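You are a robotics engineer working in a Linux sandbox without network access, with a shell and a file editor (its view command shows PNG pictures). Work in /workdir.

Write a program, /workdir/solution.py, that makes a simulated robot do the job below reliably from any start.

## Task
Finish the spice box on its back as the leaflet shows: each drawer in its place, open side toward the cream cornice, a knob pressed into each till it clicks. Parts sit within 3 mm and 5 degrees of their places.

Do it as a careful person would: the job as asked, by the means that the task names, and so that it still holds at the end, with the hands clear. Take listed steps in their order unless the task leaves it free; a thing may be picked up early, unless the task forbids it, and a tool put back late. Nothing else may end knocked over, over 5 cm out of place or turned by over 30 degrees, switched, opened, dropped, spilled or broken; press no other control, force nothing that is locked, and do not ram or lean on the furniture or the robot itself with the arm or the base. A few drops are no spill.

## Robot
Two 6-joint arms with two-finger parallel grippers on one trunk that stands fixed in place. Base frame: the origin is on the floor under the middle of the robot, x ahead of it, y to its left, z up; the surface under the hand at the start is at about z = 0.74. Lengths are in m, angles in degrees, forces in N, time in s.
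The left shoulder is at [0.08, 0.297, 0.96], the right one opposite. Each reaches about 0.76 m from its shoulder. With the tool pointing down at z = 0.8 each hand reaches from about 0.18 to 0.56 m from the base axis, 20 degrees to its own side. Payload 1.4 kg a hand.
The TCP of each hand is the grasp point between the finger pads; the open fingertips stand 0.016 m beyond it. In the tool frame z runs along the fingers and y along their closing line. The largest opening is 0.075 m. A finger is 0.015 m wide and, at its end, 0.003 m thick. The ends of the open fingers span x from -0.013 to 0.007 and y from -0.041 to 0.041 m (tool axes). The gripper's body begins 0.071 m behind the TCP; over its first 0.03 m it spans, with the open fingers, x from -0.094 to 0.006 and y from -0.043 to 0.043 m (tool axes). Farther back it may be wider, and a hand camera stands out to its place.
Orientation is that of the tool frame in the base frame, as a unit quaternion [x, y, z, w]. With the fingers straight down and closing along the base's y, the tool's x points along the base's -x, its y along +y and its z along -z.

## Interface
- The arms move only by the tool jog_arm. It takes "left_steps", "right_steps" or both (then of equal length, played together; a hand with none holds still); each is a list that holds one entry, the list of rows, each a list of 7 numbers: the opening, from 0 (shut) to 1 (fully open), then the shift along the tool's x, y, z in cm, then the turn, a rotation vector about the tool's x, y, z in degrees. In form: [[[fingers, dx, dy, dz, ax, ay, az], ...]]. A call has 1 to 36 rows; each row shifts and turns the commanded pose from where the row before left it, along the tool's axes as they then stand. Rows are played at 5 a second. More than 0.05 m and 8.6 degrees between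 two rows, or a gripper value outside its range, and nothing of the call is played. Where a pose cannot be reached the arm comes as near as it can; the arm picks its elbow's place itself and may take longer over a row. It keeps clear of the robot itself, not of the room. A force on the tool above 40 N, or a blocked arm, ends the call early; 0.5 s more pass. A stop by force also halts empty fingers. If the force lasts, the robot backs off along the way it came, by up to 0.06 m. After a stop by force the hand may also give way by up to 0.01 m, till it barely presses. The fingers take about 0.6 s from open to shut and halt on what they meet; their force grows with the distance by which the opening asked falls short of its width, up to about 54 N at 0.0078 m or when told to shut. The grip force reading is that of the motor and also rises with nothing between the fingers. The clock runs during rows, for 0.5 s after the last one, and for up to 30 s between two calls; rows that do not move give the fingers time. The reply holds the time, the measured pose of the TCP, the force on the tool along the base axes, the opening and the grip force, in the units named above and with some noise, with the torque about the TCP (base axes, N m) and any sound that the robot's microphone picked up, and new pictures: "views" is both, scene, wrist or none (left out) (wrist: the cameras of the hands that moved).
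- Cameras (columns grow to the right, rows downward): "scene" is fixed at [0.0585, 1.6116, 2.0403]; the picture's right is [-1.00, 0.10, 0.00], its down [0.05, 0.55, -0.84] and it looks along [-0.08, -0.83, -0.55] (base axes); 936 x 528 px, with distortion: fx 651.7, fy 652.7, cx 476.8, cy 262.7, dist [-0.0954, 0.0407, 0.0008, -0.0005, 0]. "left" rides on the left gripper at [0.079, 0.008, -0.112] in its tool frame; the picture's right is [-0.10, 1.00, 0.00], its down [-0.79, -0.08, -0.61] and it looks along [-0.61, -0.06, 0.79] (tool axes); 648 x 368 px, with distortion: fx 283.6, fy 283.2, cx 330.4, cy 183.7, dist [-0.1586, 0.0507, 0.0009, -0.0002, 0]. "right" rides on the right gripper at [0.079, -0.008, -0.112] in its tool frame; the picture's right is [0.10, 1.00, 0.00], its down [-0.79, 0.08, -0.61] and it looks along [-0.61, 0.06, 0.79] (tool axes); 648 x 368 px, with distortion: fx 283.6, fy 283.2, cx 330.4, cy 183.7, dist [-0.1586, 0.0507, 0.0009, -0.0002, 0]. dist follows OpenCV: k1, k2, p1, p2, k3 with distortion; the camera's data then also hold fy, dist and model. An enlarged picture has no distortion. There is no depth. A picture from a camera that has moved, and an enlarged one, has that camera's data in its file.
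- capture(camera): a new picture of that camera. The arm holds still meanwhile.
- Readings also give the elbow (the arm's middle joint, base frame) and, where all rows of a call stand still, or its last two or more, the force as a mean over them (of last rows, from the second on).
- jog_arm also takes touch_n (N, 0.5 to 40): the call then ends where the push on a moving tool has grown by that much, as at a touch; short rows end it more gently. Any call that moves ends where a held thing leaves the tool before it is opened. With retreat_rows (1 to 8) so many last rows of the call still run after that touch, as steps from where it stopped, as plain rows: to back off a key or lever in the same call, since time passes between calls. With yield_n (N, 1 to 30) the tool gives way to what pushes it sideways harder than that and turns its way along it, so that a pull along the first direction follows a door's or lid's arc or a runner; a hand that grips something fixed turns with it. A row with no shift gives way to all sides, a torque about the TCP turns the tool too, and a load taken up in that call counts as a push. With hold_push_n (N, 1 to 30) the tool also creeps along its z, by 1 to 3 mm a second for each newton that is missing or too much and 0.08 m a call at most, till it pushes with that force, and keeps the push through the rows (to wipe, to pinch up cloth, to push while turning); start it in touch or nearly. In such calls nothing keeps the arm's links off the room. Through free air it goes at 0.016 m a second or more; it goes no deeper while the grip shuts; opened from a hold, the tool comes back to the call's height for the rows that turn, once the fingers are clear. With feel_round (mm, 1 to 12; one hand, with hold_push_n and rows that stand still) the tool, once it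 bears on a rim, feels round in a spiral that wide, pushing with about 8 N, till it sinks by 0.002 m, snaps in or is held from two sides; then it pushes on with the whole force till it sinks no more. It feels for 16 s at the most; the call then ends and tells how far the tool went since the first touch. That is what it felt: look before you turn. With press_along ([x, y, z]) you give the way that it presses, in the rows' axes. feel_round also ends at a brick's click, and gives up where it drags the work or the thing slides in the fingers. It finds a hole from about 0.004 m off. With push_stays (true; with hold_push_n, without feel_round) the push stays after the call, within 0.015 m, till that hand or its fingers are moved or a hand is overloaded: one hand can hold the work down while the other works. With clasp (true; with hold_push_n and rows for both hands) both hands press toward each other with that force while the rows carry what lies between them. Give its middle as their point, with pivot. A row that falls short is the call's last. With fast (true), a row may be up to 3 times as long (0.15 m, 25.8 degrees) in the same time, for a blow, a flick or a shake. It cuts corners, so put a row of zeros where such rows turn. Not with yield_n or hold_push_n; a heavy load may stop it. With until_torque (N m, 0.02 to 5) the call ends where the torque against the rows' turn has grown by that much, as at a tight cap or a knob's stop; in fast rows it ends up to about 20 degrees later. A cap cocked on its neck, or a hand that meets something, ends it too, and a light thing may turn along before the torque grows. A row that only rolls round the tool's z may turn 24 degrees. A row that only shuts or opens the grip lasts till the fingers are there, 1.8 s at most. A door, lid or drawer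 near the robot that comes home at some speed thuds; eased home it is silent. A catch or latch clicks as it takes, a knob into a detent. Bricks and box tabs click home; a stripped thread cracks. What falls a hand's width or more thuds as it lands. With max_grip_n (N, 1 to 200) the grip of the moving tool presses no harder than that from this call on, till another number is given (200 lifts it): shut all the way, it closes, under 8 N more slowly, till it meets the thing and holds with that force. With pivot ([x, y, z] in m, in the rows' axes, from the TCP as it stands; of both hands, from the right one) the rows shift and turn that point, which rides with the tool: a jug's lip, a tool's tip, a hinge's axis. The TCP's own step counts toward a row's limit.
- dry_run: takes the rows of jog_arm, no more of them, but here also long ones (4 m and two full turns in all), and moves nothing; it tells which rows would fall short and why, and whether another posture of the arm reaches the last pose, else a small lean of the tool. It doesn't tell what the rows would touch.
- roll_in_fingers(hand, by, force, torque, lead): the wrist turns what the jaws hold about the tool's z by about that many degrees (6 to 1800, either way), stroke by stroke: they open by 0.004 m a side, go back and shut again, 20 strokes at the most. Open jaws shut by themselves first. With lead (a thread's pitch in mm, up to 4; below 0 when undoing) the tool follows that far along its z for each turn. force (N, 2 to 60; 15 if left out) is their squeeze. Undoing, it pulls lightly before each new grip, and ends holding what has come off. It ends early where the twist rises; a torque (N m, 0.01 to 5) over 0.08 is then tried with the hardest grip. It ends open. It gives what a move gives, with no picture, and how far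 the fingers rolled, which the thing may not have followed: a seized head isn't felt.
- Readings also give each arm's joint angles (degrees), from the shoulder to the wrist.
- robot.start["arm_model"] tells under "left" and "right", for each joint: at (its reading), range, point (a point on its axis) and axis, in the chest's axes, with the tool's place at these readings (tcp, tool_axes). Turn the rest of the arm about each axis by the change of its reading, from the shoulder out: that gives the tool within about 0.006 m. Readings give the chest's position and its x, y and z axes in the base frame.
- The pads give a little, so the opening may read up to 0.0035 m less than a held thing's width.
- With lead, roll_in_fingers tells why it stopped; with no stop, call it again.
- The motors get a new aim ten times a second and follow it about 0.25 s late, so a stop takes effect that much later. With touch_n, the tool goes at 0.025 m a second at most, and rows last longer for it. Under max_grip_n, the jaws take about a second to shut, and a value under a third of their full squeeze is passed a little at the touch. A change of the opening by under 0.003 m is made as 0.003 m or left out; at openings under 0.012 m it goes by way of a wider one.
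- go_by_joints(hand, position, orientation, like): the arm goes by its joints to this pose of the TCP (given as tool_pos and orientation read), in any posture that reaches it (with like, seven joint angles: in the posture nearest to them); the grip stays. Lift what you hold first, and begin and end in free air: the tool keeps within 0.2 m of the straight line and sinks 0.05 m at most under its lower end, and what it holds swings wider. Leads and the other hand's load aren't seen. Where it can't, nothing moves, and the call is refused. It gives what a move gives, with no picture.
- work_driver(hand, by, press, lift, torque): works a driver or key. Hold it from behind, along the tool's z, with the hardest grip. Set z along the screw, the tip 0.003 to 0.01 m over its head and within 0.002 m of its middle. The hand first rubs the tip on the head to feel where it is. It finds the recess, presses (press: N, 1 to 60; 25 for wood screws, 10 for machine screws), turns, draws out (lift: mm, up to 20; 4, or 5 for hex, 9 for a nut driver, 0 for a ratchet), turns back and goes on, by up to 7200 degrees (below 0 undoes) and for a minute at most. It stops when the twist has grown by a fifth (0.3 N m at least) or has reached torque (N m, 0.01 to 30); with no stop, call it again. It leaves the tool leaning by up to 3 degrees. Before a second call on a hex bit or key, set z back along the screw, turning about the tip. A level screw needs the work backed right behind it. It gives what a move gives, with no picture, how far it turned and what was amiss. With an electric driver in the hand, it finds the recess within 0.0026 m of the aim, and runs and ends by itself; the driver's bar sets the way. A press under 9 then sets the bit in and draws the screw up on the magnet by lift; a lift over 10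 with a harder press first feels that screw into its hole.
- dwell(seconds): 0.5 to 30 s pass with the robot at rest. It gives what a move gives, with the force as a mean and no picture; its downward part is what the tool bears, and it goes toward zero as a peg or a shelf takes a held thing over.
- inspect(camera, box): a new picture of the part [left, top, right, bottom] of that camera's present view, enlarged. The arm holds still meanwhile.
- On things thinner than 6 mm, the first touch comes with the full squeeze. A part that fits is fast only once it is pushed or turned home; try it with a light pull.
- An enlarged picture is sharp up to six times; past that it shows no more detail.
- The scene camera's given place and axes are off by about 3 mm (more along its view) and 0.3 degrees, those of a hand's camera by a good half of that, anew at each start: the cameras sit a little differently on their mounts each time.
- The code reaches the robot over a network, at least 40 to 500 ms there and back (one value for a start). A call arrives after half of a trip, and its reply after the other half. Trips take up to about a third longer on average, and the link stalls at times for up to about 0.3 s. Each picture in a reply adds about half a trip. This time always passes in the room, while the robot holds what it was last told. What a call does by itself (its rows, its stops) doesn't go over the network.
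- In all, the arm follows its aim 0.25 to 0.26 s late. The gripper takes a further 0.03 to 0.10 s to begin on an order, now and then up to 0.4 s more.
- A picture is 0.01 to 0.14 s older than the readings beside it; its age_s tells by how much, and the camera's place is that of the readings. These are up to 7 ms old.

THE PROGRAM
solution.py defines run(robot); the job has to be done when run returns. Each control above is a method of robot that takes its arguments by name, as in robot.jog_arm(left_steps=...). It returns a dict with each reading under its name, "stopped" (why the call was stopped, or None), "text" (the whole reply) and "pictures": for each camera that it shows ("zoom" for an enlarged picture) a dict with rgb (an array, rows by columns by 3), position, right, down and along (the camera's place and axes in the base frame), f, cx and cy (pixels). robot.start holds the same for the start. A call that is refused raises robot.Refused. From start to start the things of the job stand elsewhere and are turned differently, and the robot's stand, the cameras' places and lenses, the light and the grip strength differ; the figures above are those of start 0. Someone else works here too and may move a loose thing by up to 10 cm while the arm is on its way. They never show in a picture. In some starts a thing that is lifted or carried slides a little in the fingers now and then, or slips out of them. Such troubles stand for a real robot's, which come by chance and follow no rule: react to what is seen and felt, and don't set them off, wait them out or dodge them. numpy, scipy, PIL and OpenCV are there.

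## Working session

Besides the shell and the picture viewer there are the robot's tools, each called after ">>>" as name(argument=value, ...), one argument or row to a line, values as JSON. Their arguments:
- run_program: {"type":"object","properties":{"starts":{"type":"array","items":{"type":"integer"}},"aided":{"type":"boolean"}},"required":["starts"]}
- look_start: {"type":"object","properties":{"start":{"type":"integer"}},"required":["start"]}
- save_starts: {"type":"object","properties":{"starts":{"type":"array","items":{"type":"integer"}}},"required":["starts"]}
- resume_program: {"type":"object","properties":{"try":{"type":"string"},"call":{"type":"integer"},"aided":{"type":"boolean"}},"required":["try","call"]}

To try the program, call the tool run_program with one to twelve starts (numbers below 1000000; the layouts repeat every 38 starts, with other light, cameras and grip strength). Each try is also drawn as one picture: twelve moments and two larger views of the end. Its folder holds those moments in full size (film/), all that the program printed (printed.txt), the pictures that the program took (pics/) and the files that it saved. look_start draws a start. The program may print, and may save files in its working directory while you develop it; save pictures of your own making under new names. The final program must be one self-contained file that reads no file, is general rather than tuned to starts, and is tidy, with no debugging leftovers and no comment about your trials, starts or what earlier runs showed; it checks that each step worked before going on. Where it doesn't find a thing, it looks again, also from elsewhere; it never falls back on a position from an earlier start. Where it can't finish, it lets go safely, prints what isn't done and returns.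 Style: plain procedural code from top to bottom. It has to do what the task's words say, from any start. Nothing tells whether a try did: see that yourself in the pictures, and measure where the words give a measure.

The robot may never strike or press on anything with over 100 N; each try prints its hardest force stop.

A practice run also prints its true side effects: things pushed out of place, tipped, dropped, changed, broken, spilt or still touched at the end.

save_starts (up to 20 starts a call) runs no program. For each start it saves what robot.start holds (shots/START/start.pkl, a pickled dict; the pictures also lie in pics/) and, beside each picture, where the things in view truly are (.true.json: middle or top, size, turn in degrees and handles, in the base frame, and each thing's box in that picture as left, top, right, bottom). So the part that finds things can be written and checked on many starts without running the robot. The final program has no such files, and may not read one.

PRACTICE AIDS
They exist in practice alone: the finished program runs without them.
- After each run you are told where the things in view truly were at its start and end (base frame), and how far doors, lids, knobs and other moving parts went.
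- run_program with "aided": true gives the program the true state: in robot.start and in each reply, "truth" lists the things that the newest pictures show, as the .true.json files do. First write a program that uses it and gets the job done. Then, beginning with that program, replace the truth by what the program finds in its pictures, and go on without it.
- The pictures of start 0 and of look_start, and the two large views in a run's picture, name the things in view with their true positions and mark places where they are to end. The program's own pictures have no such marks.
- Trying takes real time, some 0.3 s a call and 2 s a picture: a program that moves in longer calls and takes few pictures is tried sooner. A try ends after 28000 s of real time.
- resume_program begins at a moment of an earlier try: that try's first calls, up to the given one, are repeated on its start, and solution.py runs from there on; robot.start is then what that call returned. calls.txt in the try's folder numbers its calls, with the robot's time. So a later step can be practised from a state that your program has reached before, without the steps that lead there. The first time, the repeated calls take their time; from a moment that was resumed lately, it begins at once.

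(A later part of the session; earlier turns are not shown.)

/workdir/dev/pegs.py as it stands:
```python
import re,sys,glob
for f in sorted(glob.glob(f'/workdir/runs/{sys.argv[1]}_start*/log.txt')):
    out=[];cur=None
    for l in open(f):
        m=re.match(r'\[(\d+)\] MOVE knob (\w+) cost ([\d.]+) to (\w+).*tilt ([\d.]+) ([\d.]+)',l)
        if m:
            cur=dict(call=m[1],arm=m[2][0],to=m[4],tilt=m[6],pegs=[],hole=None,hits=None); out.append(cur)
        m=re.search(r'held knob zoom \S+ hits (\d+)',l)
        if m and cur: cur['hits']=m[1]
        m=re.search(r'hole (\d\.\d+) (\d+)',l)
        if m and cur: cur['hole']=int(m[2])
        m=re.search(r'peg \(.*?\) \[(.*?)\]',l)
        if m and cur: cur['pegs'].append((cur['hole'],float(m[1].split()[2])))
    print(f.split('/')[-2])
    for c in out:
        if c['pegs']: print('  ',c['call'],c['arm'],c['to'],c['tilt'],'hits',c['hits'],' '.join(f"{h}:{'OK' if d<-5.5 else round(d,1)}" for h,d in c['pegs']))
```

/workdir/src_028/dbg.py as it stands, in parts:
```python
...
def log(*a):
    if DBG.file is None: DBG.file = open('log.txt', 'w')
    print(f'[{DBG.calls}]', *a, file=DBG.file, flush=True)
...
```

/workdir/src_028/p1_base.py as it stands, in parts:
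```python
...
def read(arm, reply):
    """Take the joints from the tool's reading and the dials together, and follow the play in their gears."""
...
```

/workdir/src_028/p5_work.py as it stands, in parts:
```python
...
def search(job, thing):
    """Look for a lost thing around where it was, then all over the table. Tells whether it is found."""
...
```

>>> run_program(
  starts=[8,13,14,15,20,21,23,25],
  aided=true,
)

```text
start 8: the program ran to its end; ended at 1979 s after 763 calls; force stops 0; side effects: none; picture: runs/028_start8/film.png
truly, at the start (base frame, m): blue spice drawer middle [0.373, -0.378, 0.784], turned -102.0 degrees; teal spice drawer middle [0.442, 0.419, 0.784], turned 165.0 degrees; green spice drawer middle [0.264, -0.239, 0.784], turned 135.0 degrees; yellow spice drawer middle [0.478, 0.33, 0.784], turned -54.0 degrees; purple spice drawer middle [0.443, -0.279, 0.784], turned -58.0 degrees; orange spice drawer middle [0.337, 0.222, 0.784], turned -105.0 degrees; cream spice drawer middle [0.293, 0.439, 0.781], turned 111.0 degrees; wooden peg knob middle [0.314, -0.103, 0.758], turned 59.0 degrees; wooden peg knob middle [0.24, 0.312, 0.758], turned 101.0 degrees; wooden peg knob middle [0.517, 0.264, 0.758], turned 103.0 degrees; wooden peg knob middle [0.226, -0.055, 0.758], turned 115.0 degrees; wooden peg knob middle [0.509, -0.193, 0.758], turned -84.0 degrees; wooden peg knob middle [0.431, -0.163, 0.758], turned -106.0 degrees; wooden peg knob middle [0.502, -0.257, 0.758], turned -137.0 degrees; spice box middle [0.428, 0.022, 0.791], turned -90.0 degrees; spice box work board middle [0.385, 0.022, 0.75], turned -90.0 degrees
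truly, at the end (base frame, m): blue spice drawer middle [0.442, 0.105, 0.79], turned -91.0 degrees; teal spice drawer middle [0.441, 0.05, 0.79], turned -91.0 degrees; green spice drawer middle [0.441, -0.005, 0.79], turned -91.0 degrees; yellow spice drawer middle [0.44, -0.06, 0.79], turned -91.0 degrees; purple spice drawer middle [0.386, 0.096, 0.79], turned -91.0 degrees; orange spice drawer middle [0.386, 0.024, 0.79], turned -91.0 degrees; cream spice drawer middle [0.385, -0.05, 0.79], turned -91.0 degrees; wooden peg knob middle [0.386, 0.024, 0.831], turned 151.0 degrees; wooden peg knob middle [0.385, -0.05, 0.831], turned 141.0 degrees; wooden peg knob middle [0.441, -0.005, 0.831], turned 135.0 degrees; wooden peg knob middle [0.386, 0.096, 0.831], turned 152.0 degrees; wooden peg knob middle [0.44, -0.06, 0.831], turned -135.0 degrees; wooden peg knob middle [0.442, 0.105, 0.831], turned -123.0 degrees
763 1979.0 424 MB 170 s cpu

start 13: the program ran to its end; ended at 2072 s after 751 calls; force stops 0; side effects: none; picture: runs/028_start13/film.png
truly, at the start (base frame, m): blue spice drawer middle [0.304, -0.372, 0.784], turned -103.0 degrees; teal spice drawer middle [0.401, 0.276, 0.784], turned -74.0 degrees; green spice drawer middle [0.397, -0.439, 0.782], turned -49.0 degrees; yellow spice drawer middle [0.331, 0.187, 0.784], turned 147.0 degrees; purple spice drawer middle [0.525, -0.321, 0.784], turned 121.0 degrees; orange spice drawer middle [0.437, 0.176, 0.784], turned -76.0 degrees; cream spice drawer middle [0.519, 0.427, 0.763], turned 166.0 degrees; wooden peg knob middle [0.354, -0.115, 0.758], turned -162.0 degrees; wooden peg knob middle [0.594, 0.159, 0.758], turned -31.0 degrees; wooden peg knob middle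 [0.291, 0.039, 0.758], turned -101.0 degrees; wooden peg knob middle [0.447, -0.314, 0.758], turned -171.0 degrees; wooden peg knob middle [0.281, -0.152, 0.758], turned -114.0 degrees; wooden peg knob middle [0.321, -0.242, 0.758], turned -104.0 degrees; spice box middle [0.478, -0.028, 0.791], turned -90.0 degrees; spice box work board middle [0.435, -0.028, 0.75], turned -90.0 degrees
truly, at the end (base frame, m): blue spice drawer middle [0.492, 0.054, 0.79], turned -90.0 degrees; teal spice drawer middle [0.492, -0.001, 0.79], turned -90.0 degrees; green spice drawer middle [0.492, -0.056, 0.79], turned -90.0 degrees; yellow spice drawer middle [0.492, -0.11, 0.79], turned -90.0 degrees; purple spice drawer middle [0.437, 0.045, 0.79], turned -90.0 degrees; orange spice drawer middle [0.437, -0.028, 0.79], turned -90.0 degrees; cream spice drawer middle [0.436, -0.101, 0.79], turned -90.0 degrees; wooden peg knob middle [0.492, -0.11, 0.831], turned 165.0 degrees; wooden peg knob middle [0.492, 0.054, 0.831], turned 91.0 degrees; wooden peg knob middle [0.437, 0.045, 0.831], turned -158.0 degrees; wooden peg knob middle [0.492, -0.056, 0.831], turned -165.0 degrees; wooden peg knob middle [0.437, -0.028, 0.831], turned -152.0 degrees; wooden peg knob middle [0.492, -0.001, 0.831], turned 121.0 degrees; wooden peg knob middle [0.436, -0.101, 0.831], turned -166.0 degrees
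751 2071.9 418 MB 161 s cpu

start 14: the program ran to its end; ended at 1952 s after 764 calls; force stops 1, the hardest at 40 N; side effects: none; picture: runs/028_start14/film.png
truly, at the start (base frame, m): blue spice drawer middle [0.455, -0.367, 0.784], turned -135.0 degrees; teal spice drawer middle [0.379, 0.225, 0.784], turned 162.0 degrees; green spice drawer middle [0.581, -0.295, 0.784], turned 141.0 degrees; yellow spice drawer middle [0.585, 0.244, 0.784], turned -79.0 degrees; purple spice drawer middle [0.61, -0.192, 0.784], turned -138.0 degrees; orange spice drawer middle [0.636, 0.324, 0.784], turned 94.0 degrees; cream spice drawer middle [0.507, 0.477, 0.763], turned 157.0 degrees; wooden peg knob middle [0.453, 0.311, 0.758], turned -103.0 degrees; wooden peg knob middle [0.413, 0.019, 0.758], turned -132.0 degrees; wooden peg knob middle [0.34, -0.201, 0.758], turned -162.0 degrees; wooden peg knob middle [0.34, 0.287, 0.758], turned 87.0 degrees; wooden peg knob middle [0.343, -0.069, 0.758], turned 90.0 degrees; wooden peg knob middle [0.396, -0.288, 0.758], turned -63.0 degrees; wooden peg knob middle [0.471, 0.178, 0.758], turned -109.0 degrees; spice box work board middle [0.485, 0.022, 0.75], turned -90.0 degrees; spice box middle [0.528, 0.022, 0.791], turned -90.0 degrees
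truly, at the end (base frame, m): blue spice drawer middle [0.54, 0.104, 0.79], turned -90.0 degrees; teal spice drawer middle [0.54, 0.048, 0.79], turned -90.0 degrees; green spice drawer middle [0.541, -0.006, 0.79], turned -90.0 degrees; yellow spice drawer middle [0.541, -0.061, 0.79], turned -90.0 degrees; purple spice drawer middle [0.485, 0.094, 0.79], turned -90.0 degrees; orange spice drawer middle [0.485, 0.021, 0.79], turned -90.0 degrees; cream spice drawer middle [0.485, -0.053, 0.79], turned -90.0 degrees; wooden peg knob middle [0.541, -0.061, 0.831], turned 137.0 degrees; wooden peg knob middle [0.54, 0.048, 0.831], turned -136.0 degrees; wooden peg knob middle [0.541, -0.006, 0.831], turned -143.0 degrees; wooden peg knob middle [0.485, 0.094, 0.831], turned 164.0 degrees; wooden peg knob middle [0.485, 0.021, 0.831], turned 153.0 degrees; wooden peg knob middle [0.485, -0.053, 0.831], turned -82.0 degrees; wooden peg knob middle [0.54, 0.104, 0.831], turned 167.0 degrees
764 1952.2 423 MB 127 s cpu

start 15: the program ran to its end; ended at 1629 s after 671 calls; force stops 0; side effects: none; picture: runs/028_start15/film.png
truly, at the start (base frame, m): blue spice drawer middle [0.412, -0.374, 0.784], turned 163.0 degrees; teal spice drawer middle [0.409, 0.239, 0.784], turned -90.0 degrees; green spice drawer middle [0.317, -0.274, 0.784], turned 57.0 degrees; yellow spice drawer middle [0.305, 0.261, 0.784], turned -118.0 degrees; purple spice drawer middle [0.424, -0.158, 0.784], turned 49.0 degrees; orange spice drawer middle [0.538, 0.214, 0.784], turned 70.0 degrees; cream spice drawer middle [0.347, 0.441, 0.781], turned 75.0 degrees; wooden peg knob middle [0.282, 0.156, 0.758], turned -166.0 degrees; wooden peg knob middle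 [0.459, 0.293, 0.758], turned 151.0 degrees; wooden peg knob middle [0.371, -0.261, 0.758], turned 132.0 degrees; wooden peg knob middle [0.342, -0.156, 0.758], turned -106.0 degrees; wooden peg knob middle [0.315, -0.177, 0.758], turned 163.0 degrees; wooden peg knob middle [0.551, -0.264, 0.758], turned -131.0 degrees; wooden peg knob middle [0.279, -0.119, 0.758], turned -180.0 degrees; spice box middle [0.478, 0.022, 0.791], turned -90.0 degrees; spice box work board middle [0.435, 0.022, 0.75], turned -90.0 degrees
truly, at the end (base frame, m): blue spice drawer middle [0.492, 0.105, 0.79], turned -90.0 degrees; teal spice drawer middle [0.491, 0.05, 0.79], turned -90.0 degrees; green spice drawer middle [0.492, -0.005, 0.79], turned -90.0 degrees; yellow spice drawer middle [0.492, -0.061, 0.79], turned -90.0 degrees; purple spice drawer middle [0.436, 0.095, 0.79], turned -90.0 degrees; orange spice drawer middle [0.436, 0.023, 0.79], turned -90.0 degrees; cream spice drawer middle [0.436, -0.051, 0.79], turned -90.0 degrees; wooden peg knob middle [0.436, 0.023, 0.831], turned 141.0 degrees; wooden peg knob middle [0.491, 0.05, 0.831], turned 147.0 degrees; wooden peg knob middle [0.492, -0.005, 0.831], turned -136.0 degrees; wooden peg knob middle [0.492, -0.061, 0.831], turned -142.0 degrees; wooden peg knob middle [0.436, 0.095, 0.831], turned -124.0 degrees; wooden peg knob middle [0.492, 0.105, 0.831], turned 165.0 degrees; wooden peg knob middle [0.436, -0.051, 0.831], turned -147.0 degrees
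671 1628.6 423 MB 135 s cpu

start 20: the program ran to its end; ended at 1689 s after 634 calls; force stops 0; side effects: none; picture: runs/028_start20/film.png
truly, at the start (base frame, m): blue spice drawer middle [0.529, -0.259, 0.784], turned -133.0 degrees; teal spice drawer middle [0.336, 0.165, 0.784], turned 22.0 degrees; green spice drawer middle [0.418, -0.378, 0.784], turned 124.0 degrees; yellow spice drawer middle [0.254, 0.17, 0.784], turned -146.0 degrees; purple spice drawer middle [0.359, -0.258, 0.784], turned -117.0 degrees; orange spice drawer middle [0.538, 0.147, 0.784], turned 108.0 degrees; cream spice drawer middle [0.471, 0.38, 0.763], turned -20.0 degrees; wooden peg knob middle [0.3, -0.227, 0.758], turned 107.0 degrees; wooden peg knob middle [0.294, -0.313, 0.758], turned -14.0 degrees; wooden peg knob middle [0.437, 0.271, 0.758], turned 44.0 degrees; wooden peg knob middle [0.407, 0.096, 0.758], turned 110.0 degrees; wooden peg knob middle [0.257, -0.431, 0.758], turned -163.0 degrees; wooden peg knob middle [0.349, -0.427, 0.758], turned 23.0 degrees; wooden peg knob middle [0.274, -0.384, 0.758], turned 66.0 degrees; spice box middle [0.428, -0.078, 0.791], turned -90.0 degrees; spice box work board middle [0.385, -0.078, 0.75], turned -90.0 degrees
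truly, at the end (base frame, m): blue spice drawer middle [0.439, 0.002, 0.79], turned -89.0 degrees; teal spice drawer middle [0.44, -0.053, 0.79], turned -89.0 degrees; green spice drawer middle [0.44, -0.108, 0.79], turned -89.0 degrees; yellow spice drawer middle [0.441, -0.162, 0.79], turned -89.0 degrees; purple spice drawer middle [0.385, -0.007, 0.79], turned -89.0 degrees; orange spice drawer middle [0.385, -0.081, 0.79], turned -89.0 degrees; cream spice drawer middle [0.386, -0.154, 0.79], turned -89.0 degrees; wooden peg knob middle [0.44, -0.053, 0.831], turned -165.0 degrees; wooden peg knob middle [0.386, -0.154, 0.831], turned -164.0 degrees; wooden peg knob middle [0.439, 0.002, 0.831], turned 81.0 degrees; wooden peg knob middle [0.441, -0.162, 0.831], turned -100.0 degrees; wooden peg knob middle [0.385, -0.007, 0.831], turned -135.0 degrees; wooden peg knob middle [0.44, -0.108, 0.831], turned -164.0 degrees; wooden peg knob middle [0.385, -0.081, 0.831], turned -135.0 degrees
634 1688.6 424 MB 128 s cpu

start 21: the program ran to its end; ended at 1842 s after 706 calls; force stops 0; side effects: none; picture: runs/028_start21/film.png
truly, at the start (base frame, m): blue spice drawer middle [0.405, -0.243, 0.784], turned 8.0 degrees; teal spice drawer middle [0.533, 0.109, 0.784], turned -60.0 degrees; green spice drawer middle [0.528, -0.279, 0.784], turned 70.0 degrees; yellow spice drawer middle [0.52, 0.363, 0.763], turned 149.0 degrees; purple spice drawer middle [0.446, -0.374, 0.784], turned -140.0 degrees; orange spice drawer middle [0.397, 0.131, 0.784], turned 59.0 degrees; cream spice drawer middle [0.303, 0.258, 0.784], turned -177.0 degrees; wooden peg knob middle [0.294, 0.012, 0.758], turned -110.0 degrees; wooden peg knob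 middle [0.334, 0.168, 0.758], turned 85.0 degrees; wooden peg knob middle [0.448, 0.238, 0.758], turned 2.0 degrees; wooden peg knob middle [0.287, -0.3, 0.758], turned -174.0 degrees; wooden peg knob middle [0.227, -0.205, 0.758], turned 145.0 degrees; wooden peg knob middle [0.234, -0.071, 0.758], turned -81.0 degrees; wooden peg knob middle [0.301, -0.243, 0.758], turned -57.0 degrees; spice box middle [0.428, -0.078, 0.791], turned -90.0 degrees; spice box work board middle [0.385, -0.078, 0.75], turned -90.0 degrees
truly, at the end (base frame, m): blue spice drawer middle [0.44, 0.004, 0.79], turned -90.0 degrees; teal spice drawer middle [0.441, -0.051, 0.79], turned -90.0 degrees; green spice drawer middle [0.441, -0.106, 0.79], turned -90.0 degrees; yellow spice drawer middle [0.44, -0.161, 0.79], turned -90.0 degrees; purple spice drawer middle [0.386, -0.006, 0.79], turned -90.0 degrees; orange spice drawer middle [0.385, -0.079, 0.79], turned -90.0 degrees; cream spice drawer middle [0.385, -0.153, 0.79], turned -90.0 degrees; wooden peg knob middle [0.441, -0.106, 0.831], turned 147.0 degrees; wooden peg knob middle [0.441, -0.051, 0.831], turned 166.0 degrees; wooden peg knob middle [0.44, 0.004, 0.831], turned 79.0 degrees; wooden peg knob middle [0.386, -0.006, 0.831], turned -142.0 degrees; wooden peg knob middle [0.44, -0.161, 0.831], turned -112.0 degrees
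706 1841.6 424 MB 148 s cpu

start 23: the program ran to its end; ended at 1777 s after 702 calls; force stops 0; side effects: none; picture: runs/028_start23/film.png
truly, at the start (base frame, m): blue spice drawer middle [0.442, -0.313, 0.784], turned 179.0 degrees; teal spice drawer middle [0.407, 0.268, 0.784], turned -172.0 degrees; green spice drawer middle [0.526, -0.309, 0.784], turned 106.0 degrees; yellow spice drawer middle [0.608, 0.413, 0.784], turned -165.0 degrees; purple spice drawer middle [0.43, -0.219, 0.784], turned 87.0 degrees; orange spice drawer middle [0.533, 0.414, 0.784], turned 95.0 degrees; cream spice drawer middle [0.458, 0.389, 0.784], turned -72.0 degrees; wooden peg knob middle [0.481, 0.303, 0.758], turned -129.0 degrees; wooden peg knob middle [0.373, 0.362, 0.758], turned -107.0 degrees; wooden peg knob middle [0.337, 0.105, 0.758], turned -140.0 degrees; wooden peg knob middle [0.365, -0.172, 0.758], turned -173.0 degrees; wooden peg knob middle [0.33, -0.286, 0.758], turned -46.0 degrees; wooden peg knob middle [0.347, -0.234, 0.758], turned -45.0 degrees; wooden peg knob middle [0.611, -0.153, 0.758], turned 74.0 degrees; spice box work board middle [0.485, 0.022, 0.75], turned -90.0 degrees; spice box middle [0.528, 0.022, 0.791], turned -90.0 degrees
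truly, at the end (base frame, m): blue spice drawer middle [0.541, 0.105, 0.79], turned -90.0 degrees; teal spice drawer middle [0.542, 0.05, 0.79], turned -90.0 degrees; green spice drawer middle [0.542, -0.005, 0.79], turned -90.0 degrees; yellow spice drawer middle [0.541, -0.061, 0.79], turned -90.0 degrees; purple spice drawer middle [0.486, 0.095, 0.79], turned -90.0 degrees; orange spice drawer middle [0.487, 0.022, 0.79], turned -90.0 degrees; cream spice drawer middle [0.486, -0.052, 0.79], turned -90.0 degrees; wooden peg knob middle [0.541, 0.105, 0.831], turned 147.0 degrees; wooden peg knob middle [0.542, -0.005, 0.831], turned 137.0 degrees; wooden peg knob middle [0.486, 0.095, 0.831], turned 7.0 degrees; wooden peg knob middle [0.542, 0.05, 0.831], turned -136.0 degrees; wooden peg knob middle [0.487, 0.022, 0.831], turned 148.0 degrees; wooden peg knob middle [0.486, -0.052, 0.831], turned -91.0 degrees; wooden peg knob middle [0.541, -0.061, 0.831], turned -179.0 degrees
702 1776.7 424 MB 125 s cpu

start 25: the program ran to its end; ended at 1960 s after 777 calls; force stops 0; side effects: none; picture: runs/028_start25/film.png
truly, at the start (base frame, m): blue spice drawer middle [0.617, -0.249, 0.784], turned -71.0 degrees; teal spice drawer middle [0.386, 0.248, 0.784], turned 140.0 degrees; green spice drawer middle [0.493, -0.353, 0.784], turned 61.0 degrees; yellow spice drawer middle [0.338, 0.344, 0.784], turned 99.0 degrees; purple spice drawer middle [0.533, -0.276, 0.784], turned -176.0 degrees; orange spice drawer middle [0.629, 0.28, 0.784], turned 112.0 degrees; cream spice drawer middle [0.48, 0.415, 0.784], turned 20.0 degrees; wooden peg knob middle [0.46, -0.145, 0.758], turned -65.0 degrees; wooden peg knob middle [0.675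, 0.136, 0.749], turned 5.0 degrees; wooden peg knob middle [0.497, 0.247, 0.758], turned -104.0 degrees; wooden peg knob middle [0.406, 0.149, 0.758], turned -168.0 degrees; wooden peg knob middle [0.386, -0.279, 0.758], turned -56.0 degrees; wooden peg knob middle [0.339, 0.115, 0.758], turned -35.0 degrees; wooden peg knob middle [0.335, -0.254, 0.758], turned 89.0 degrees; spice box work board middle [0.485, 0.022, 0.75], turned -90.0 degrees; spice box middle [0.528, 0.022, 0.791], turned -90.0 degrees
truly, at the end (base frame, m): blue spice drawer middle [0.542, 0.105, 0.79], turned -90.0 degrees; teal spice drawer middle [0.542, 0.049, 0.79], turned -90.0 degrees; green spice drawer middle [0.543, -0.005, 0.79], turned -90.0 degrees; purple spice drawer middle [0.487, 0.095, 0.79], turned -90.0 degrees; orange spice drawer middle [0.487, 0.022, 0.79], turned -90.0 degrees; wooden peg knob middle [0.543, -0.005, 0.831], turned -139.0 degrees; wooden peg knob middle [0.542, 0.049, 0.831], turned 147.0 degrees; wooden peg knob middle [0.542, 0.105, 0.831], turned 159.0 degrees; wooden peg knob middle [0.487, 0.022, 0.831], turned -154.0 degrees; wooden peg knob middle [0.487, 0.095, 0.831], turned -133.0 degrees
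777 1959.6 428 MB 131 s cpu
```

```bash
cd /workdir/dev; for s in 8 13 14 15 20 21 23 25; do echo "== $s"; grep -E "RESULT.*False|LOST|NUDGE|BOX MOVED|!|REFUSED|no entry|MISSED|tight|take False" ../runs/028_start$s/log.txt | grep -v "heard" | cut -c1-190; done; python3 pegs.py 028
```

```text
== 8
[143]   MISSED blue 143
[282]   MISSED purple 282
[314]   MISSED orange 314
[327]   MISSED orange 327
[356]   MISSED cream 356
[372]   MISSED cream 372
[470]   BOX MOVED [-0.   -0.    0.07  2.63 -1.62 -0.  ]
[492]   take False 34.2 [-0.12  1.29  0.12  3.9  -0.62  3.67]
[547]   BOX MOVED [ 0.    0.    0.13 -4.29 -0.78  0.  ]
[588]   BOX MOVED [0.   0.   0.29 3.51 0.81 0.  ]
== 13
[70]   LOST blue
[244]   MISSED yellow 244
[276]   MISSED purple 276
[519]   BOX MOVED [ 0.    0.    0.01  2.4  -1.36  0.  ]
[539]   BOX MOVED [ 0.    0.    0.39 -2.76  1.24  0.  ]
[562]   tight route 0.02640535853803158 0.008594641461968422
== 14
[108]   MISSED blue 108
[138]   MISSED teal 138
[214]   MISSED yellow 214
[257]   MISSED purple 257
[381]   BOX MOVED [-0.    0.   -0.54  2.19  1.8  -0.  ]
[553]    ! right stopped in row 8 (right hand): the arm was blocked (hand on something outside); the commanded pose is now the measured one stops so far: 1 | stopped in row 8 (right hand): t
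[555]    ! right None stops so far: 1
[556]    ! right None stops so far: 1
[557]    ! right None stops so far: 1
[559]    ! right None stops so far: 1
[560]    ! right None stops so far: 1
[562]    ! right None stops so far: 1
[563]    ! right None stops so far: 1
[564]    ! right None stops so far: 1
[565]    ! right None stops so far: 1
[566]    ! right None stops so far: 1
[569]    ! right None stops so far: 2, the hardest at 40 N
[570]    ! right None stops so far: 2, the hardest at 40 N
[571]    ! right None stops so far: 2, the hardest at 40 N
[573]    ! right None stops so far: 2, the hardest at 40 N
[575]    ! right None stops so far: 2, the hardest at 40 N
[576]    ! right None stops so far: 2, the hardest at 40 N
[577]    ! right None stops so far: 2, the hardest at 40 N
[578]    ! right None stops so far: 2, the hardest at 40 N
[579]    ! right None stops so far: 2, the hardest at 40 N
[580]    ! right None stops so far: 2, the hardest at 40 N
[581]    ! right None stops so far: 2, the hardest at 40 N
[582]    ! right None stops so far: 2, the hardest at 40 N
[583]    ! right None stops so far: 2, the hardest at 40 N
[584]    ! right None stops so far: 2, the hardest at 40 N
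[585]    ! right None stops so far: 2, the hardest at 40 N
[586]    ! right None stops so far: 2, the hardest at 40 N
[589]    ! right None stops so far: 2, the hardest at 40 N
[590]    ! right None stops so far: 2, the hardest at 40 N
[591]    ! right None stops so far: 2, the hardest at 40 N
[593]    ! right None stops so far: 2, the hardest at 40 N
[594]    ! right None stops so far: 2, the hardest at 40 N
[595]    ! right None stops so far: 2, the hardest at 40 N
[596]    ! right None stops so far: 2, the hardest at 40 N
[597]    ! right None stops so far: 2, the hardest at 40 N
[598]    ! right None stops so far: 2, the hardest at 40 N
[600]    ! right None stops so far: 2, the hardest at 40 N
[601]    ! right None stops so far: 2, the hardest at 40 N
[603]    ! right None stops so far: 2, the hardest at 40 N
[604]    ! right None stops so far: 2, the hardest at 40 N
[606]    ! right None stops so far: 2, the hardest at 40 N
[607]    ! right None stops so far: 2, the hardest at 40 N
[608]    ! right None stops so far: 2, the hardest at 40 N
[610]    ! right None stops so far: 2, the hardest at 40 N
[612]    ! right None stops so far: 2, the hardest at 40 N
[613]    ! right None stops so far: 2, the hardest at 40 N
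[614]    ! right None stops so far: 2, the hardest at 40 N
[615]    ! right None stops so far: 2, the hardest at 40 N
[616]    ! right None stops so far: 2, the hardest at 40 N
[617]    ! right None stops so far: 2, the hardest at 40 N
[618]    ! right None stops so far: 2, the hardest at 40 N
[619]    ! right None stops so far: 2, the hardest at 40 N
[620]    ! right None stops so far: 2, the hardest at 40 N
[621]    ! right None stops so far: 2, the hardest at 40 N
[622]    ! right None stops so far: 2, the hardest at 40 N
[625]    ! right None stops so far: 2, the hardest at 40 N
[626]    ! right None stops so far: 2, the hardest at 40 N
[627]    ! right None stops so far: 2, the hardest at 40 N
[629]    ! right None stops so far: 2, the hardest at 40 N
[630]    ! right None stops so far: 2, the hardest at 40 N
[631]    ! right None stops so far: 2, the hardest at 40 N
[632]    ! right None stops so far: 2, the hardest at 40 N
[633]    ! right None stops so far: 2, the hardest at 40 N
[634]    ! right None stops so far: 2, the hardest at 40 N
[635]    ! right None stops so far: 2, the hardest at 40 N
[637]    ! right None stops so far: 2, the hardest at 40 N
[638]    ! right None stops so far: 2, the hardest at 40 N
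[640]    ! right None stops so far: 2, the hardest at 40 N
[641]    ! right None stops so far: 2, the hardest at 40 N
[642]    ! right None stops so far: 2, the hardest at 40 N
[643]    ! right None stops so far: 2, the hardest at 40 N
[644]    ! right None stops so far: 2, the hardest at 40 N
[645]    ! right None stops so far: 2, the hardest at 40 N
[647]    ! right None stops so far: 2, the hardest at 40 N
[648]    ! right None stops so far: 2, the hardest at 40 N
[649]    ! right None stops so far: 2, the hardest at 40 N
[651]    ! right None stops so far: 2, the hardest at 40 N
[653]    ! left None stops so far: 2, the hardest at 40 N
[655]    ! left None stops so far: 2, the hardest at 40 N
[656]    ! left None stops so far: 2, the hardest at 40 N
[657]    ! left None stops so far: 2, the hardest at 40 N
[658]    ! left None stops so far: 2, the hardest at 40 N
[659]    ! left None stops so far: 2, the hardest at 40 N
[660]    ! left None stops so far: 2, the hardest at 40 N
[661]    ! left None stops so far: 2, the hardest at 40 N
[662]    ! left None stops so far: 2, the hardest at 40 N
[663]    ! left None stops so far: 2, the hardest at 40 N
[664]    ! left None stops so far: 2, the hardest at 40 N
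[665]    ! left None stops so far: 2, the hardest at 40 N
[666]    ! left None stops so far: 2, the hardest at 40 N
[667]    ! left None stops so far: 2, the hardest at 40 N
[668]    ! left None stops so far: 2, the hardest at 40 N
[669]    ! left None stops so far: 2, the hardest at 40 N
[670]    ! left None stops so far: 2, the hardest at 40 N
[671]    ! left None stops so far: 2, the hardest at 40 N
[672]    ! left None stops so far: 2, the hardest at 40 N
[674]    ! left None stops so far: 2, the hardest at 40 N
[676]    ! left None stops so far: 2, the hardest at 40 N
[677]    ! left None stops so far: 2, the hardest at 40 N
[678]    ! left None stops so far: 2, the hardest at 40 N
[679]    ! left None stops so far: 2, the hardest at 40 N
[680]    ! left None stops so far: 2, the hardest at 40 N
[681]    ! left None stops so far: 2, the hardest at 40 N
[682]    ! left None stops so far: 2, the hardest at 40 N
[683]    ! left None stops so far: 2, the hardest at 40 N
[684]    ! left None stops so far: 2, the hardest at 40 N
[685]    ! left None stops so far: 2, the hardest at 40 N
[686]    ! left None stops so far: 2, the hardest at 40 N
[687]    ! left None stops so far: 2, the hardest at 40 N
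[690]    ! left None stops so far: 2, the hardest at 40 N
[691]    ! left None stops so far: 2, the hardest at 40 N
[692]    ! left None stops so far: 2, the hardest at 40 N
[693]    ! left None stops so far: 2, the hardest at 40 N
[695]    ! left None stops so far: 2, the hardest at 40 N
[696]    ! left None stops so far: 2, the hardest at 40 N
[697]    ! left None stops so far: 2, the hardest at 40 N
[698]    ! left None stops so far: 2, the hardest at 40 N
[699]    ! left None stops so far: 2, the hardest at 40 N
[700]    ! left None stops so far: 2, the hardest at 40 N
[701]    ! left None stops so far: 2, the hardest at 40 N
[702]    ! left None stops so far: 2, the hardest at 40 N
[703]    ! left None stops so far: 2, the hardest at 40 N
[704]    ! left None stops so far: 2, the hardest at 40 N
[705]    ! left None stops so far: 2, the hardest at 40 N
[707]    ! left None stops so far: 2, the hardest at 40 N
[708]    ! left None stops so far: 2, the hardest at 40 N
[710]    ! left None stops so far: 2, the hardest at 40 N
[711]    ! left None stops so far: 2, the hardest at 40 N
[712]    ! left None stops so far: 2, the hardest at 40 N
[713]    ! left None stops so far: 2, the hardest at 40 N
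[714]    ! left None stops so far: 2, the hardest at 40 N
[715]    ! left None stops so far: 2, the hardest at 40 N
[717]    ! left None stops so far: 2, the hardest at 40 N
[718]    ! left None stops so far: 2, the hardest at 40 N
[719]    ! left None stops so far: 2, the hardest at 40 N
[721]    ! left None stops so far: 2, the hardest at 40 N
[722]    ! left None stops so far: 2, the hardest at 40 N
[724]    ! left None stops so far: 2, the hardest at 40 N
[725]    ! left None stops so far: 2, the hardest at 40 N
[726]    ! left None stops so far: 2, the hardest at 40 N
[727]    ! left None stops so far: 2, the hardest at 40 N
[728]    ! left None stops so far: 2, the hardest at 40 N
[729]    ! left None stops so far: 2, the hardest at 40 N
[730]    ! left None stops so far: 2, the hardest at 40 N
[731]    ! left None stops so far: 2, the hardest at 40 N
[732]    ! left None stops so far: 2, the hardest at 40 N
[733]    ! left None stops so far: 2, the hardest at 40 N
[736]    ! left None stops so far: 2, the hardest at 40 N
[737]    ! left None stops so far: 2, the hardest at 40 N
[738]    ! left None stops so far: 2, the hardest at 40 N
[739]    ! left None stops so far: 2, the hardest at 40 N
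[740]    ! left None stops so far: 2, the hardest at 40 N
[742]    ! left None stops so far: 2, the hardest at 40 N
[743]    ! left None stops so far: 2, the hardest at 40 N
[744]    ! left None stops so far: 2, the hardest at 40 N
[745]    ! left None stops so far: 2, the hardest at 40 N
[746]    ! left None stops so far: 2, the hardest at 40 N
[747]    ! left None stops so far: 2, the hardest at 40 N
[748]    ! left None stops so far: 2, the hardest at 40 N
[750]    ! left None stops so far: 2, the hardest at 40 N
[751]    ! left None stops so far: 2, the hardest at 40 N
[753]    ! left None stops so far: 2, the hardest at 40 N
[754]    ! left None stops so far: 2, the hardest at 40 N
[755]    ! left None stops so far: 2, the hardest at 40 N
[756]    ! left None stops so far: 2, the hardest at 40 N
[757]    ! left None stops so far: 2, the hardest at 40 N
[758]    ! left None stops so far: 2, the hardest at 40 N
[760]    ! left None stops so far: 2, the hardest at 40 N
[761]    ! left None stops so far: 2, the hardest at 40 N
[762]    ! left None stops so far: 2, the hardest at 40 N
[764]    ! left None stops so far: 2, the hardest at 40 N
== 15
[137]   MISSED teal 137
[292]   LOST orange
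[582]   BOX MOVED [ 0.    0.   -0.3  -1.26 -2.96 -0.  ]
[600]   BOX MOVED [-0.    0.   -0.05  2.17  1.62 -0.  ]
[619]   BOX MOVED [ 0.    0.    0.36  0.45  2.69 -0.  ]
== 20
[135]   MISSED teal 135
[217]   BOX MOVED [ 0.    0.   -0.16 -0.02  2.73  0.  ]
[303]   BOX MOVED [ 0.    0.    0.24  0.43 -3.05  0.  ]
[373]   BOX MOVED [ 0.   -0.   -0.56 -0.33  3.03  0.  ]
== 21
[136]   MISSED teal 136
[667]   tight route 0.02548502424331267 0.007851775735616684
== 23
[143]   MISSED teal 143
[191]   MISSED green 191
[256]   MISSED yellow 256
[384]   MISSED cream 384
[559]    ! left stopped in row 11 (left hand): the held thing left the tool; the commanded pose is now the measured one stopped in row 11 (left hand): the held thing left the tool; the comma
== 25
[87]   take False 60.0 [ 0.24 -0.18  0.   -2.81 -1.45 -1.15]
[418]   MISSED cream 418
[609]   tight route 0.019862724319100383 0.01513727568089962
[736]   take False 33.9 [-0.53  0.04 -0.27  1.57  2.96 -1.45]
028_start13
   407 l teal 46.0 hits 82 68:-1.5 67:-1.4 71:OK
   466 l blue 51.0 hits 23 19:OK
   503 r green 57.0 hits 70 86:OK
   570 l yellow 46.0 hits 84 62:OK
   611 r cream 52.0 hits 65 102:OK
   670 r purple 46.0 hits 67 89:OK
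   713 r orange 51.0 hits 69 89:OK
028_start14
   399 l blue 60.0 hits 80 62:OK
   439 l yellow 44.0 hits 79 76:OK
   512 r teal 46.0 hits 76 92:OK
   572 r cream 52.0 hits 23 41:OK
   609 r green 46.0 hits 74 64:OK
   673 l orange 46.0 hits 73 95:OK
   720 l purple 46.0 hits 79 78:OK
028_start15
   390 l blue 46.0 hits 79 70:OK
   429 l teal 63.0 hits 74 80:OK
   467 r green 43.0 hits 77 69:OK
   510 r yellow 57.0 hits 63 66:OK
   549 r purple 47.0 hits 76 80:OK
   589 l orange 50.0 hits 74 60:OK
   626 r cream 44.0 hits 71 87:OK
028_start20
   319 l blue 52.0 hits 22 26:OK
   358 r yellow 64.0 hits 31 12:OK
   394 r green 42.0 hits 71 44:OK
   434 r teal 44.0 hits 80 90:OK
   498 r cream 46.0 hits 69 97:OK
   555 r orange 46.0 hits 84 55:OK
   591 r purple 47.0 hits 82 78:OK
028_start21
   358 l blue 50.0 hits 22 28:OK
   398 l teal 52.0 hits 61 78:OK
   455 r yellow 46.0 hits 72 83:OK
   521 l green 46.0 hits 81 66:OK
   563 r orange 42.0 hits 84 94:OK
   605 r cream 45.0 hits 67 83:OK
   667 r purple 46.0 hits 84 51:OK
028_start23
   385 r yellow 68.0 hits 83 26:OK
   424 l blue 45.0 hits 76 47:OK
   462 r teal 47.0 hits 81 66:OK
   505 l green 40.0 hits 72 48:OK
   570 l purple 51.0 hits 78 87:-2.1 69:OK
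   618 r cream 51.0 hits 24 41:OK
   665 r orange 56.0 hits 30 51:OK
028_start25
   442 l yellow 46.0 hits 77 70:OK
   486 l teal 48.0 hits 73 76:OK
   554 r green 46.0 hits 77 61:OK
   597 l blue 57.0 hits 80 44:OK
   638 r cream 55.0 hits 27 42:OK
   683 r orange 53.0 hits 75 91:OK
   738 r purple 46.0 hits 81 86:OK
028_start8
   392 l green 46.0 hits 81 73:OK
   434 r yellow 67.0 hits 84 32:OK
   512 r blue 46.0 hits 75 63:OK
   576 r teal 46.0 hits 70 65:OK
   618 l orange 63.0 hits 73 96:OK
   681 l cream 46.0 hits 82 70:OK
   719 l purple 61.0 hits 71 99:OK
```

View /workdir/runs/028_start25/film.png

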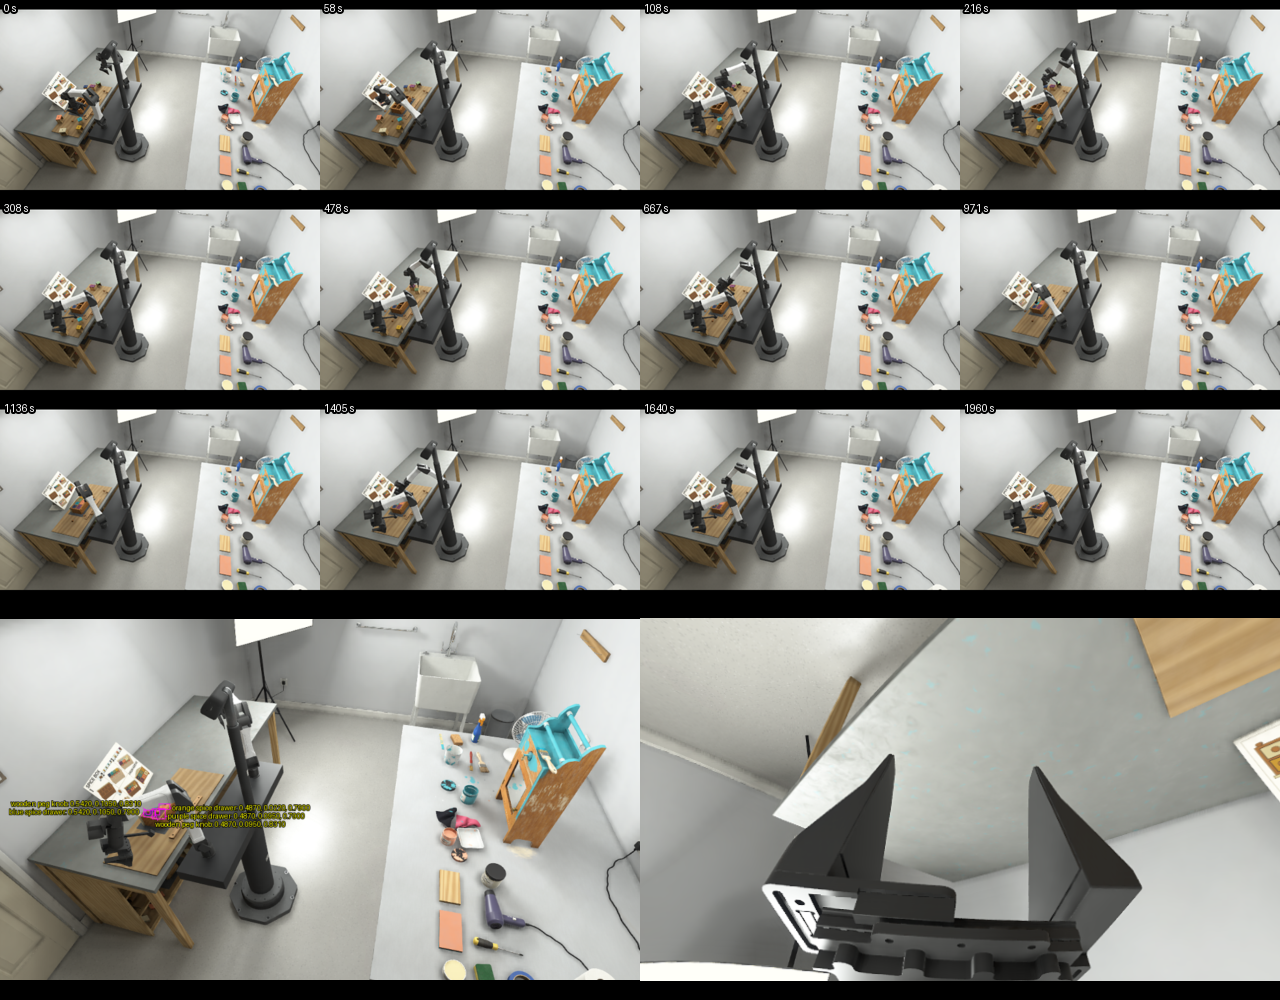

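```bash
cd /workdir/dev; cat > fin.py <<'EOF'
import pickle,glob,sys,numpy as np
for run in sorted(glob.glob(f'../runs/{sys.argv[1]}_start*')):
    fs=sorted(glob.glob(run+'/s/*.pkl'))[::-1]; D={}; K=[]
    for f in fs[:4]:
        T=pickle.load(open(f,'rb'))['truth']
        for t in T:
            if 'drawer' in t['name']: D.setdefault(t['name'],t)
            if 'knob' in t['name'] and not any(np.linalg.norm(np.subtract(t['centre'],k['centre'])[:2])<0.01 for k in K): K.append(t)
    print(run[8:],len(D),[(round(t['centre'][2],4),t['yaw']) for t in D.values() if abs(t['centre'][2]-0.79)>0.001 or abs(t['yaw']+90)>3],len(K),[(t['centre'][2],t['tilt']) for t in K])
EOF
python3 fin.py 028; sed -n '/^\[54[0-9]\]/,/^\[57[2-9]\]/p' ../runs/028_start14/log.txt | grep -v "stops so far: [12]" | cut -c1-200 | head -50; grep -nE "^\[(553|567|568|569)\]" ../runs/028_start14/log.txt | cut -c1-420; sed -n '550,571p' ../runs/028_start14/calls.txt | cut -c1-220
```

```text
028_start13 7 [] 7 [(0.831, 0), (0.831, 0), (0.831, 0), (0.831, 0), (0.831, 0), (0.831, 0), (0.831, 0)]
028_start14 7 [] 7 [(0.831, 0), (0.831, 0), (0.831, 0), (0.831, 0), (0.831, 0), (0.831, 0), (0.831, 0)]
028_start15 7 [] 7 [(0.831, 0), (0.831, 0), (0.831, 0), (0.831, 0), (0.831, 0), (0.831, 0), (0.831, 0)]
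028_start20 7 [] 7 [(0.831, 0), (0.831, 0), (0.831, 0), (0.831, 0), (0.831, 0), (0.831, 0), (0.831, 0)]
028_start21 7 [] 6 [(0.831, 0), (0.831, 0), (0.831, 0), (0.831, 0), (0.831, 0), (0.831, 0)]
028_start23 7 [] 7 [(0.831, 0), (0.831, 0), (0.831, 0), (0.831, 0), (0.831, 0), (0.831, 0), (0.831, 0)]
028_start25 7 [] 7 [(0.831, 0), (0.831, 0), (0.831, 0), (0.831, 0), (0.831, 0), (0.831, 0), (0.831, 0)]
028_start8 7 [] 7 [(0.831, 0), (0.831, 0), (0.831, 0), (0.831, 0), (0.831, 0), (0.831, 0), (0.831, 0)]
[544]   see knob zoom 3.0 hits 82 share 1.00 [-0.56  0.13 -0.   -1.18  0.56  2.36] [26.32 28.06 16.86]
[544]    lean 0.0 0.0
[547]   anchor right hits 150 share 0.72 [ 0.23  0.02 -0.22  0.37 -0.07 -0.4 ]
[549]   settle 1 [ 0.07 -0.11 -0.39  0.3   0.66 -3.97]
[551]   press 16 [-6.51 -3.93 -7.58] [-0.9 -1.9 17.8]
[552]   press 22 [-13.19  -8.82 -14.95] [-5.8 -3.2 23. ]
[558]   see knob zoom 2.9 hits 91 share 0.94 [-0.27  0.42 -0.    0.51  0.87  2.4 ] [28.01 28.37 16.9 ]
[558]    lean 0.0 0.0
[561]   anchor right hits 168 share 0.74 [ 0.17 -0.09 -0.22 -0.27  0.79 -0.66]
[564]   settle 2 [ 0.01 -0.2  -0.14 -0.55  1.01  0.24]
[566]   press 16 [-4.05 -2.89 -6.59] [-3.5 -3.6 17.8]
[572]   see knob zoom 2.9 hits 93 share 0.95 [-0.08  0.39  0.   -1.02  1.09  1.48] [26.48 28.59 15.98]
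322:[553]    ! right stopped in row 8 (right hand): the arm was blocked (hand on something outside); the commanded pose is now the measured one stops so far: 1 | stopped in row 8 (right hand): the arm was blocked (hand on something outside); the commanded pose is now the measured one
338:[567]    ! right stopped in row 8 (right hand): the force on the tool passed its limit at 40 N (the readings are from after the stop); the commanded pose is now the measured one heard: snap | stops so far: 2, the hardest at 40 N | stopped in row 8 (right hand): the force on the tool passed its limit at 40 N (the readings are from after the stop); the commanded pose is now the measured one
339:[569]    ! right None stops so far: 2, the hardest at 40 N
550 1397.9 s jog_arm
551 1404.3 s jog_arm
552 1407.1 s jog_arm
553 1409.2 s jog_arm
554 1410.0 s go_by_joints
555 1411.2 s jog_arm
556 1413.8 s jog_arm
557 1415.2 s jog_arm
558 1415.3 s inspect
559 1417.2 s jog_arm
560 1419.0 s jog_arm
561 1419.1 s capture
562 1420.7 s jog_arm
563 1426.3 s jog_arm
564 1431.9 s jog_arm
565 1433.9 s jog_arm
566 1440.3 s jog_arm
567 1442.4 s jog_arm
568 1443.2 s go_by_joints
569 1444.4 s jog_arm
570 1446.8 s jog_arm
571 1448.2 s jog_arm
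```

```bash
cd /workdir/dev; sed -i 's/fs\[:4\]/fs[:int(sys.argv[2]) if len(sys.argv)>2 else 4]/' fin.py; python3 - <<'EOF'
import pickle,glob,numpy as np
K=[]
for f in sorted(glob.glob('../runs/028_start21/s/*.pkl'))[-8:]:
    d=pickle.load(open(f,'rb')); print(f[-8:-4],[(round(t['centre'][0],3),round(t['centre'][1],3),t['centre'][2]) for t in d['truth'] if 'knob' in t['name']])
EOF
cat > prs.py <<'EOF'
import re,glob,sys
for run in sorted(glob.glob(f'../runs/{sys.argv[1]}_start*')):
    L=open(run+'/log.txt').read().splitlines(); out=''; knob=False
    for l in L:
        if 'MOVE knob' in l and 'None' not in l: out+='\n  '+l.split()[0]+l.split()[3][0]+' '+l.split()[7][:4]; knob=True
        m=re.search(r'press (\d+) \[(.*?)\] \[(.*?)\]',l)
        if m and knob: v=[float(x) for x in m[2].split()]; out+=f' {m[1]}:({v[0]:.0f},{v[1]:.0f},{v[2]:.0f})f{float(m[3].split()[2]):.0f}'
        if 'heard: snap' in l: out+=' *'
        if 'blocked' in l or 'passed its limit' in l: out+=' STOP'
    print(run[8:],out)
EOF
python3 prs.py 028
```

```text
0667 [(0.441, -0.106, 0.831), (0.441, -0.051, 0.831), (0.44, 0.004, 0.831), (0.385, -0.079, 0.831), (0.385, -0.153, 0.831), (0.256, -0.295, 0.758), (0.44, -0.161, 0.831)]
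0669 [(0.441, -0.106, 0.831), (0.441, -0.051, 0.831), (0.44, 0.004, 0.831), (0.385, -0.079, 0.831), (0.385, -0.153, 0.831), (0.256, -0.295, 0.758), (0.44, -0.161, 0.831)]
0676 [(0.441, -0.106, 0.831), (0.441, -0.051, 0.831), (0.44, 0.004, 0.831), (0.385, -0.079, 0.831), (0.386, -0.007, 0.848), (0.44, -0.161, 0.831)]
0677 [(0.441, -0.106, 0.831), (0.441, -0.051, 0.831), (0.44, 0.004, 0.831), (0.385, -0.079, 0.831), (0.386, -0.007, 0.848), (0.44, -0.161, 0.831)]
0682 [(0.441, -0.106, 0.831), (0.441, -0.051, 0.831), (0.44, 0.004, 0.831), (0.385, -0.079, 0.831), (0.387, -0.006, 0.845), (0.44, -0.161, 0.831)]
0694 [(0.441, -0.106, 0.831), (0.441, -0.051, 0.831), (0.44, 0.004, 0.831), (0.385, -0.079, 0.831), (0.386, -0.006, 0.832), (0.44, -0.161, 0.831)]
0697 [(0.441, -0.106, 0.831), (0.441, -0.051, 0.831), (0.44, 0.004, 0.831), (0.385, -0.079, 0.831), (0.386, -0.006, 0.832), (0.44, -0.161, 0.831)]
0705 [(0.441, -0.106, 0.831), (0.441, -0.051, 0.831), (0.44, 0.004, 0.831), (0.385, -0.079, 0.831), (0.386, -0.006, 0.831), (0.44, -0.161, 0.831)]
028_start13 
  [403]l blue
  [407]l teal * 16:(-1,-2,-3)f19
  [466]l blue * 16:(-1,-1,-4)f19
  [503]r gree * 16:(-1,-2,-4)f18
  [570]l yell * 16:(-2,-2,-4)f18
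  [611]r crea * 16:(-1,-1,-3)f20
  [670]r purp * 16:(0,0,-2)f18
  [713]r oran * 16:(-1,-0,-3)f17
028_start14 
  [399]l blue * 16:(-2,-0,-6)f17
  [439]l yell * 16:(-3,0,-4)f18
  [512]r teal 16:(-7,-4,-8)f18 22:(-13,-9,-15)f23 STOP 16:(-4,-3,-7)f18 * STOP
  [572]r crea * 16:(-1,-1,-6)f18
  [609]r gree * 16:(-5,-3,-7)f18
  [673]l oran * 16:(-0,-1,-5)f15
  [720]l purp * 16:(-2,0,-6)f17
028_start15 
  [390]l blue * 16:(0,0,-6)f17
  [429]l teal * 16:(-2,-0,-6)f18
  [467]r gree * 16:(-1,-2,-4)f18
  [510]r yell * 16:(-1,-1,-5)f20
  [549]r purp * 16:(-2,-1,-6)f18
  [589]l oran * 16:(-2,-1,-6)f18
  [626]r crea * 16:(-0,-1,-4)f19
028_start20 
  [319]l blue * 16:(-1,-0,-4)f20
  [358]r yell * 16:(2,-0,-4)f17
  [394]r gree * 16:(2,1,-4)f18
  [434]r teal * 16:(-1,-1,-5)f19
  [498]r crea * 16:(-1,1,-3)f20
  [555]r oran * 16:(0,1,-4)f17
  [591]r purp * 16:(0,-0,-4)f18
028_start21 
  [358]l blue * 16:(-1,2,-4)f18
  [398]l teal * 16:(-2,2,-2)f19
  [455]r yell * 16:(-0,0,-4)f18
  [521]l gree * 16:(-1,0,-4)f18
  [563]r oran * 16:(2,1,-4)f17
  [605]r crea * 16:(-0,-0,-4)f20
  [667]r purp * 16:(-1,-1,-5)f17
028_start23 
  [385]r yell * 16:(-7,-3,-6)f17
  [424]l blue * 16:(-4,0,-5)f18
  [462]r teal * 16:(-0,-0,-4)f18
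  [505]l gree * 16:(-3,-1,-5)f19
  [570]l purp * 16:(-2,-0,-6)f17
  [618]r crea * 16:(-2,0,-5)f17
  [665]r oran * 16:(-3,0,-4)f19
028_start25 
  [442]l yell * 16:(-2,-0,-4)f20
  [486]l teal * 16:(-2,-1,-4)f20
  [554]r gree * 16:(-3,0,-3)f19
  [597]l blue * 16:(-3,-0,-5)f19
  [638]r crea * 16:(-1,-1,-4)f18
  [683]r oran * 16:(-2,-2,-3)f18
  [721]r purp
  [738]r purp * 16:(-0,1,-6)f21
028_start8 
  [392]l gree * 16:(-1,1,-5)f18
  [434]r yell * 16:(3,2,-5)f19
  [479]r teal
  [512]r blue * 16:(-1,2,-4)f17
  [576]r teal * 16:(-2,-1,-4)f18
  [618]l oran * 16:(-3,0,-4)f18
  [681]l crea * 16:(-0,1,-5)f17
  [719]l purp * 16:(-2,0,-3)f19
```

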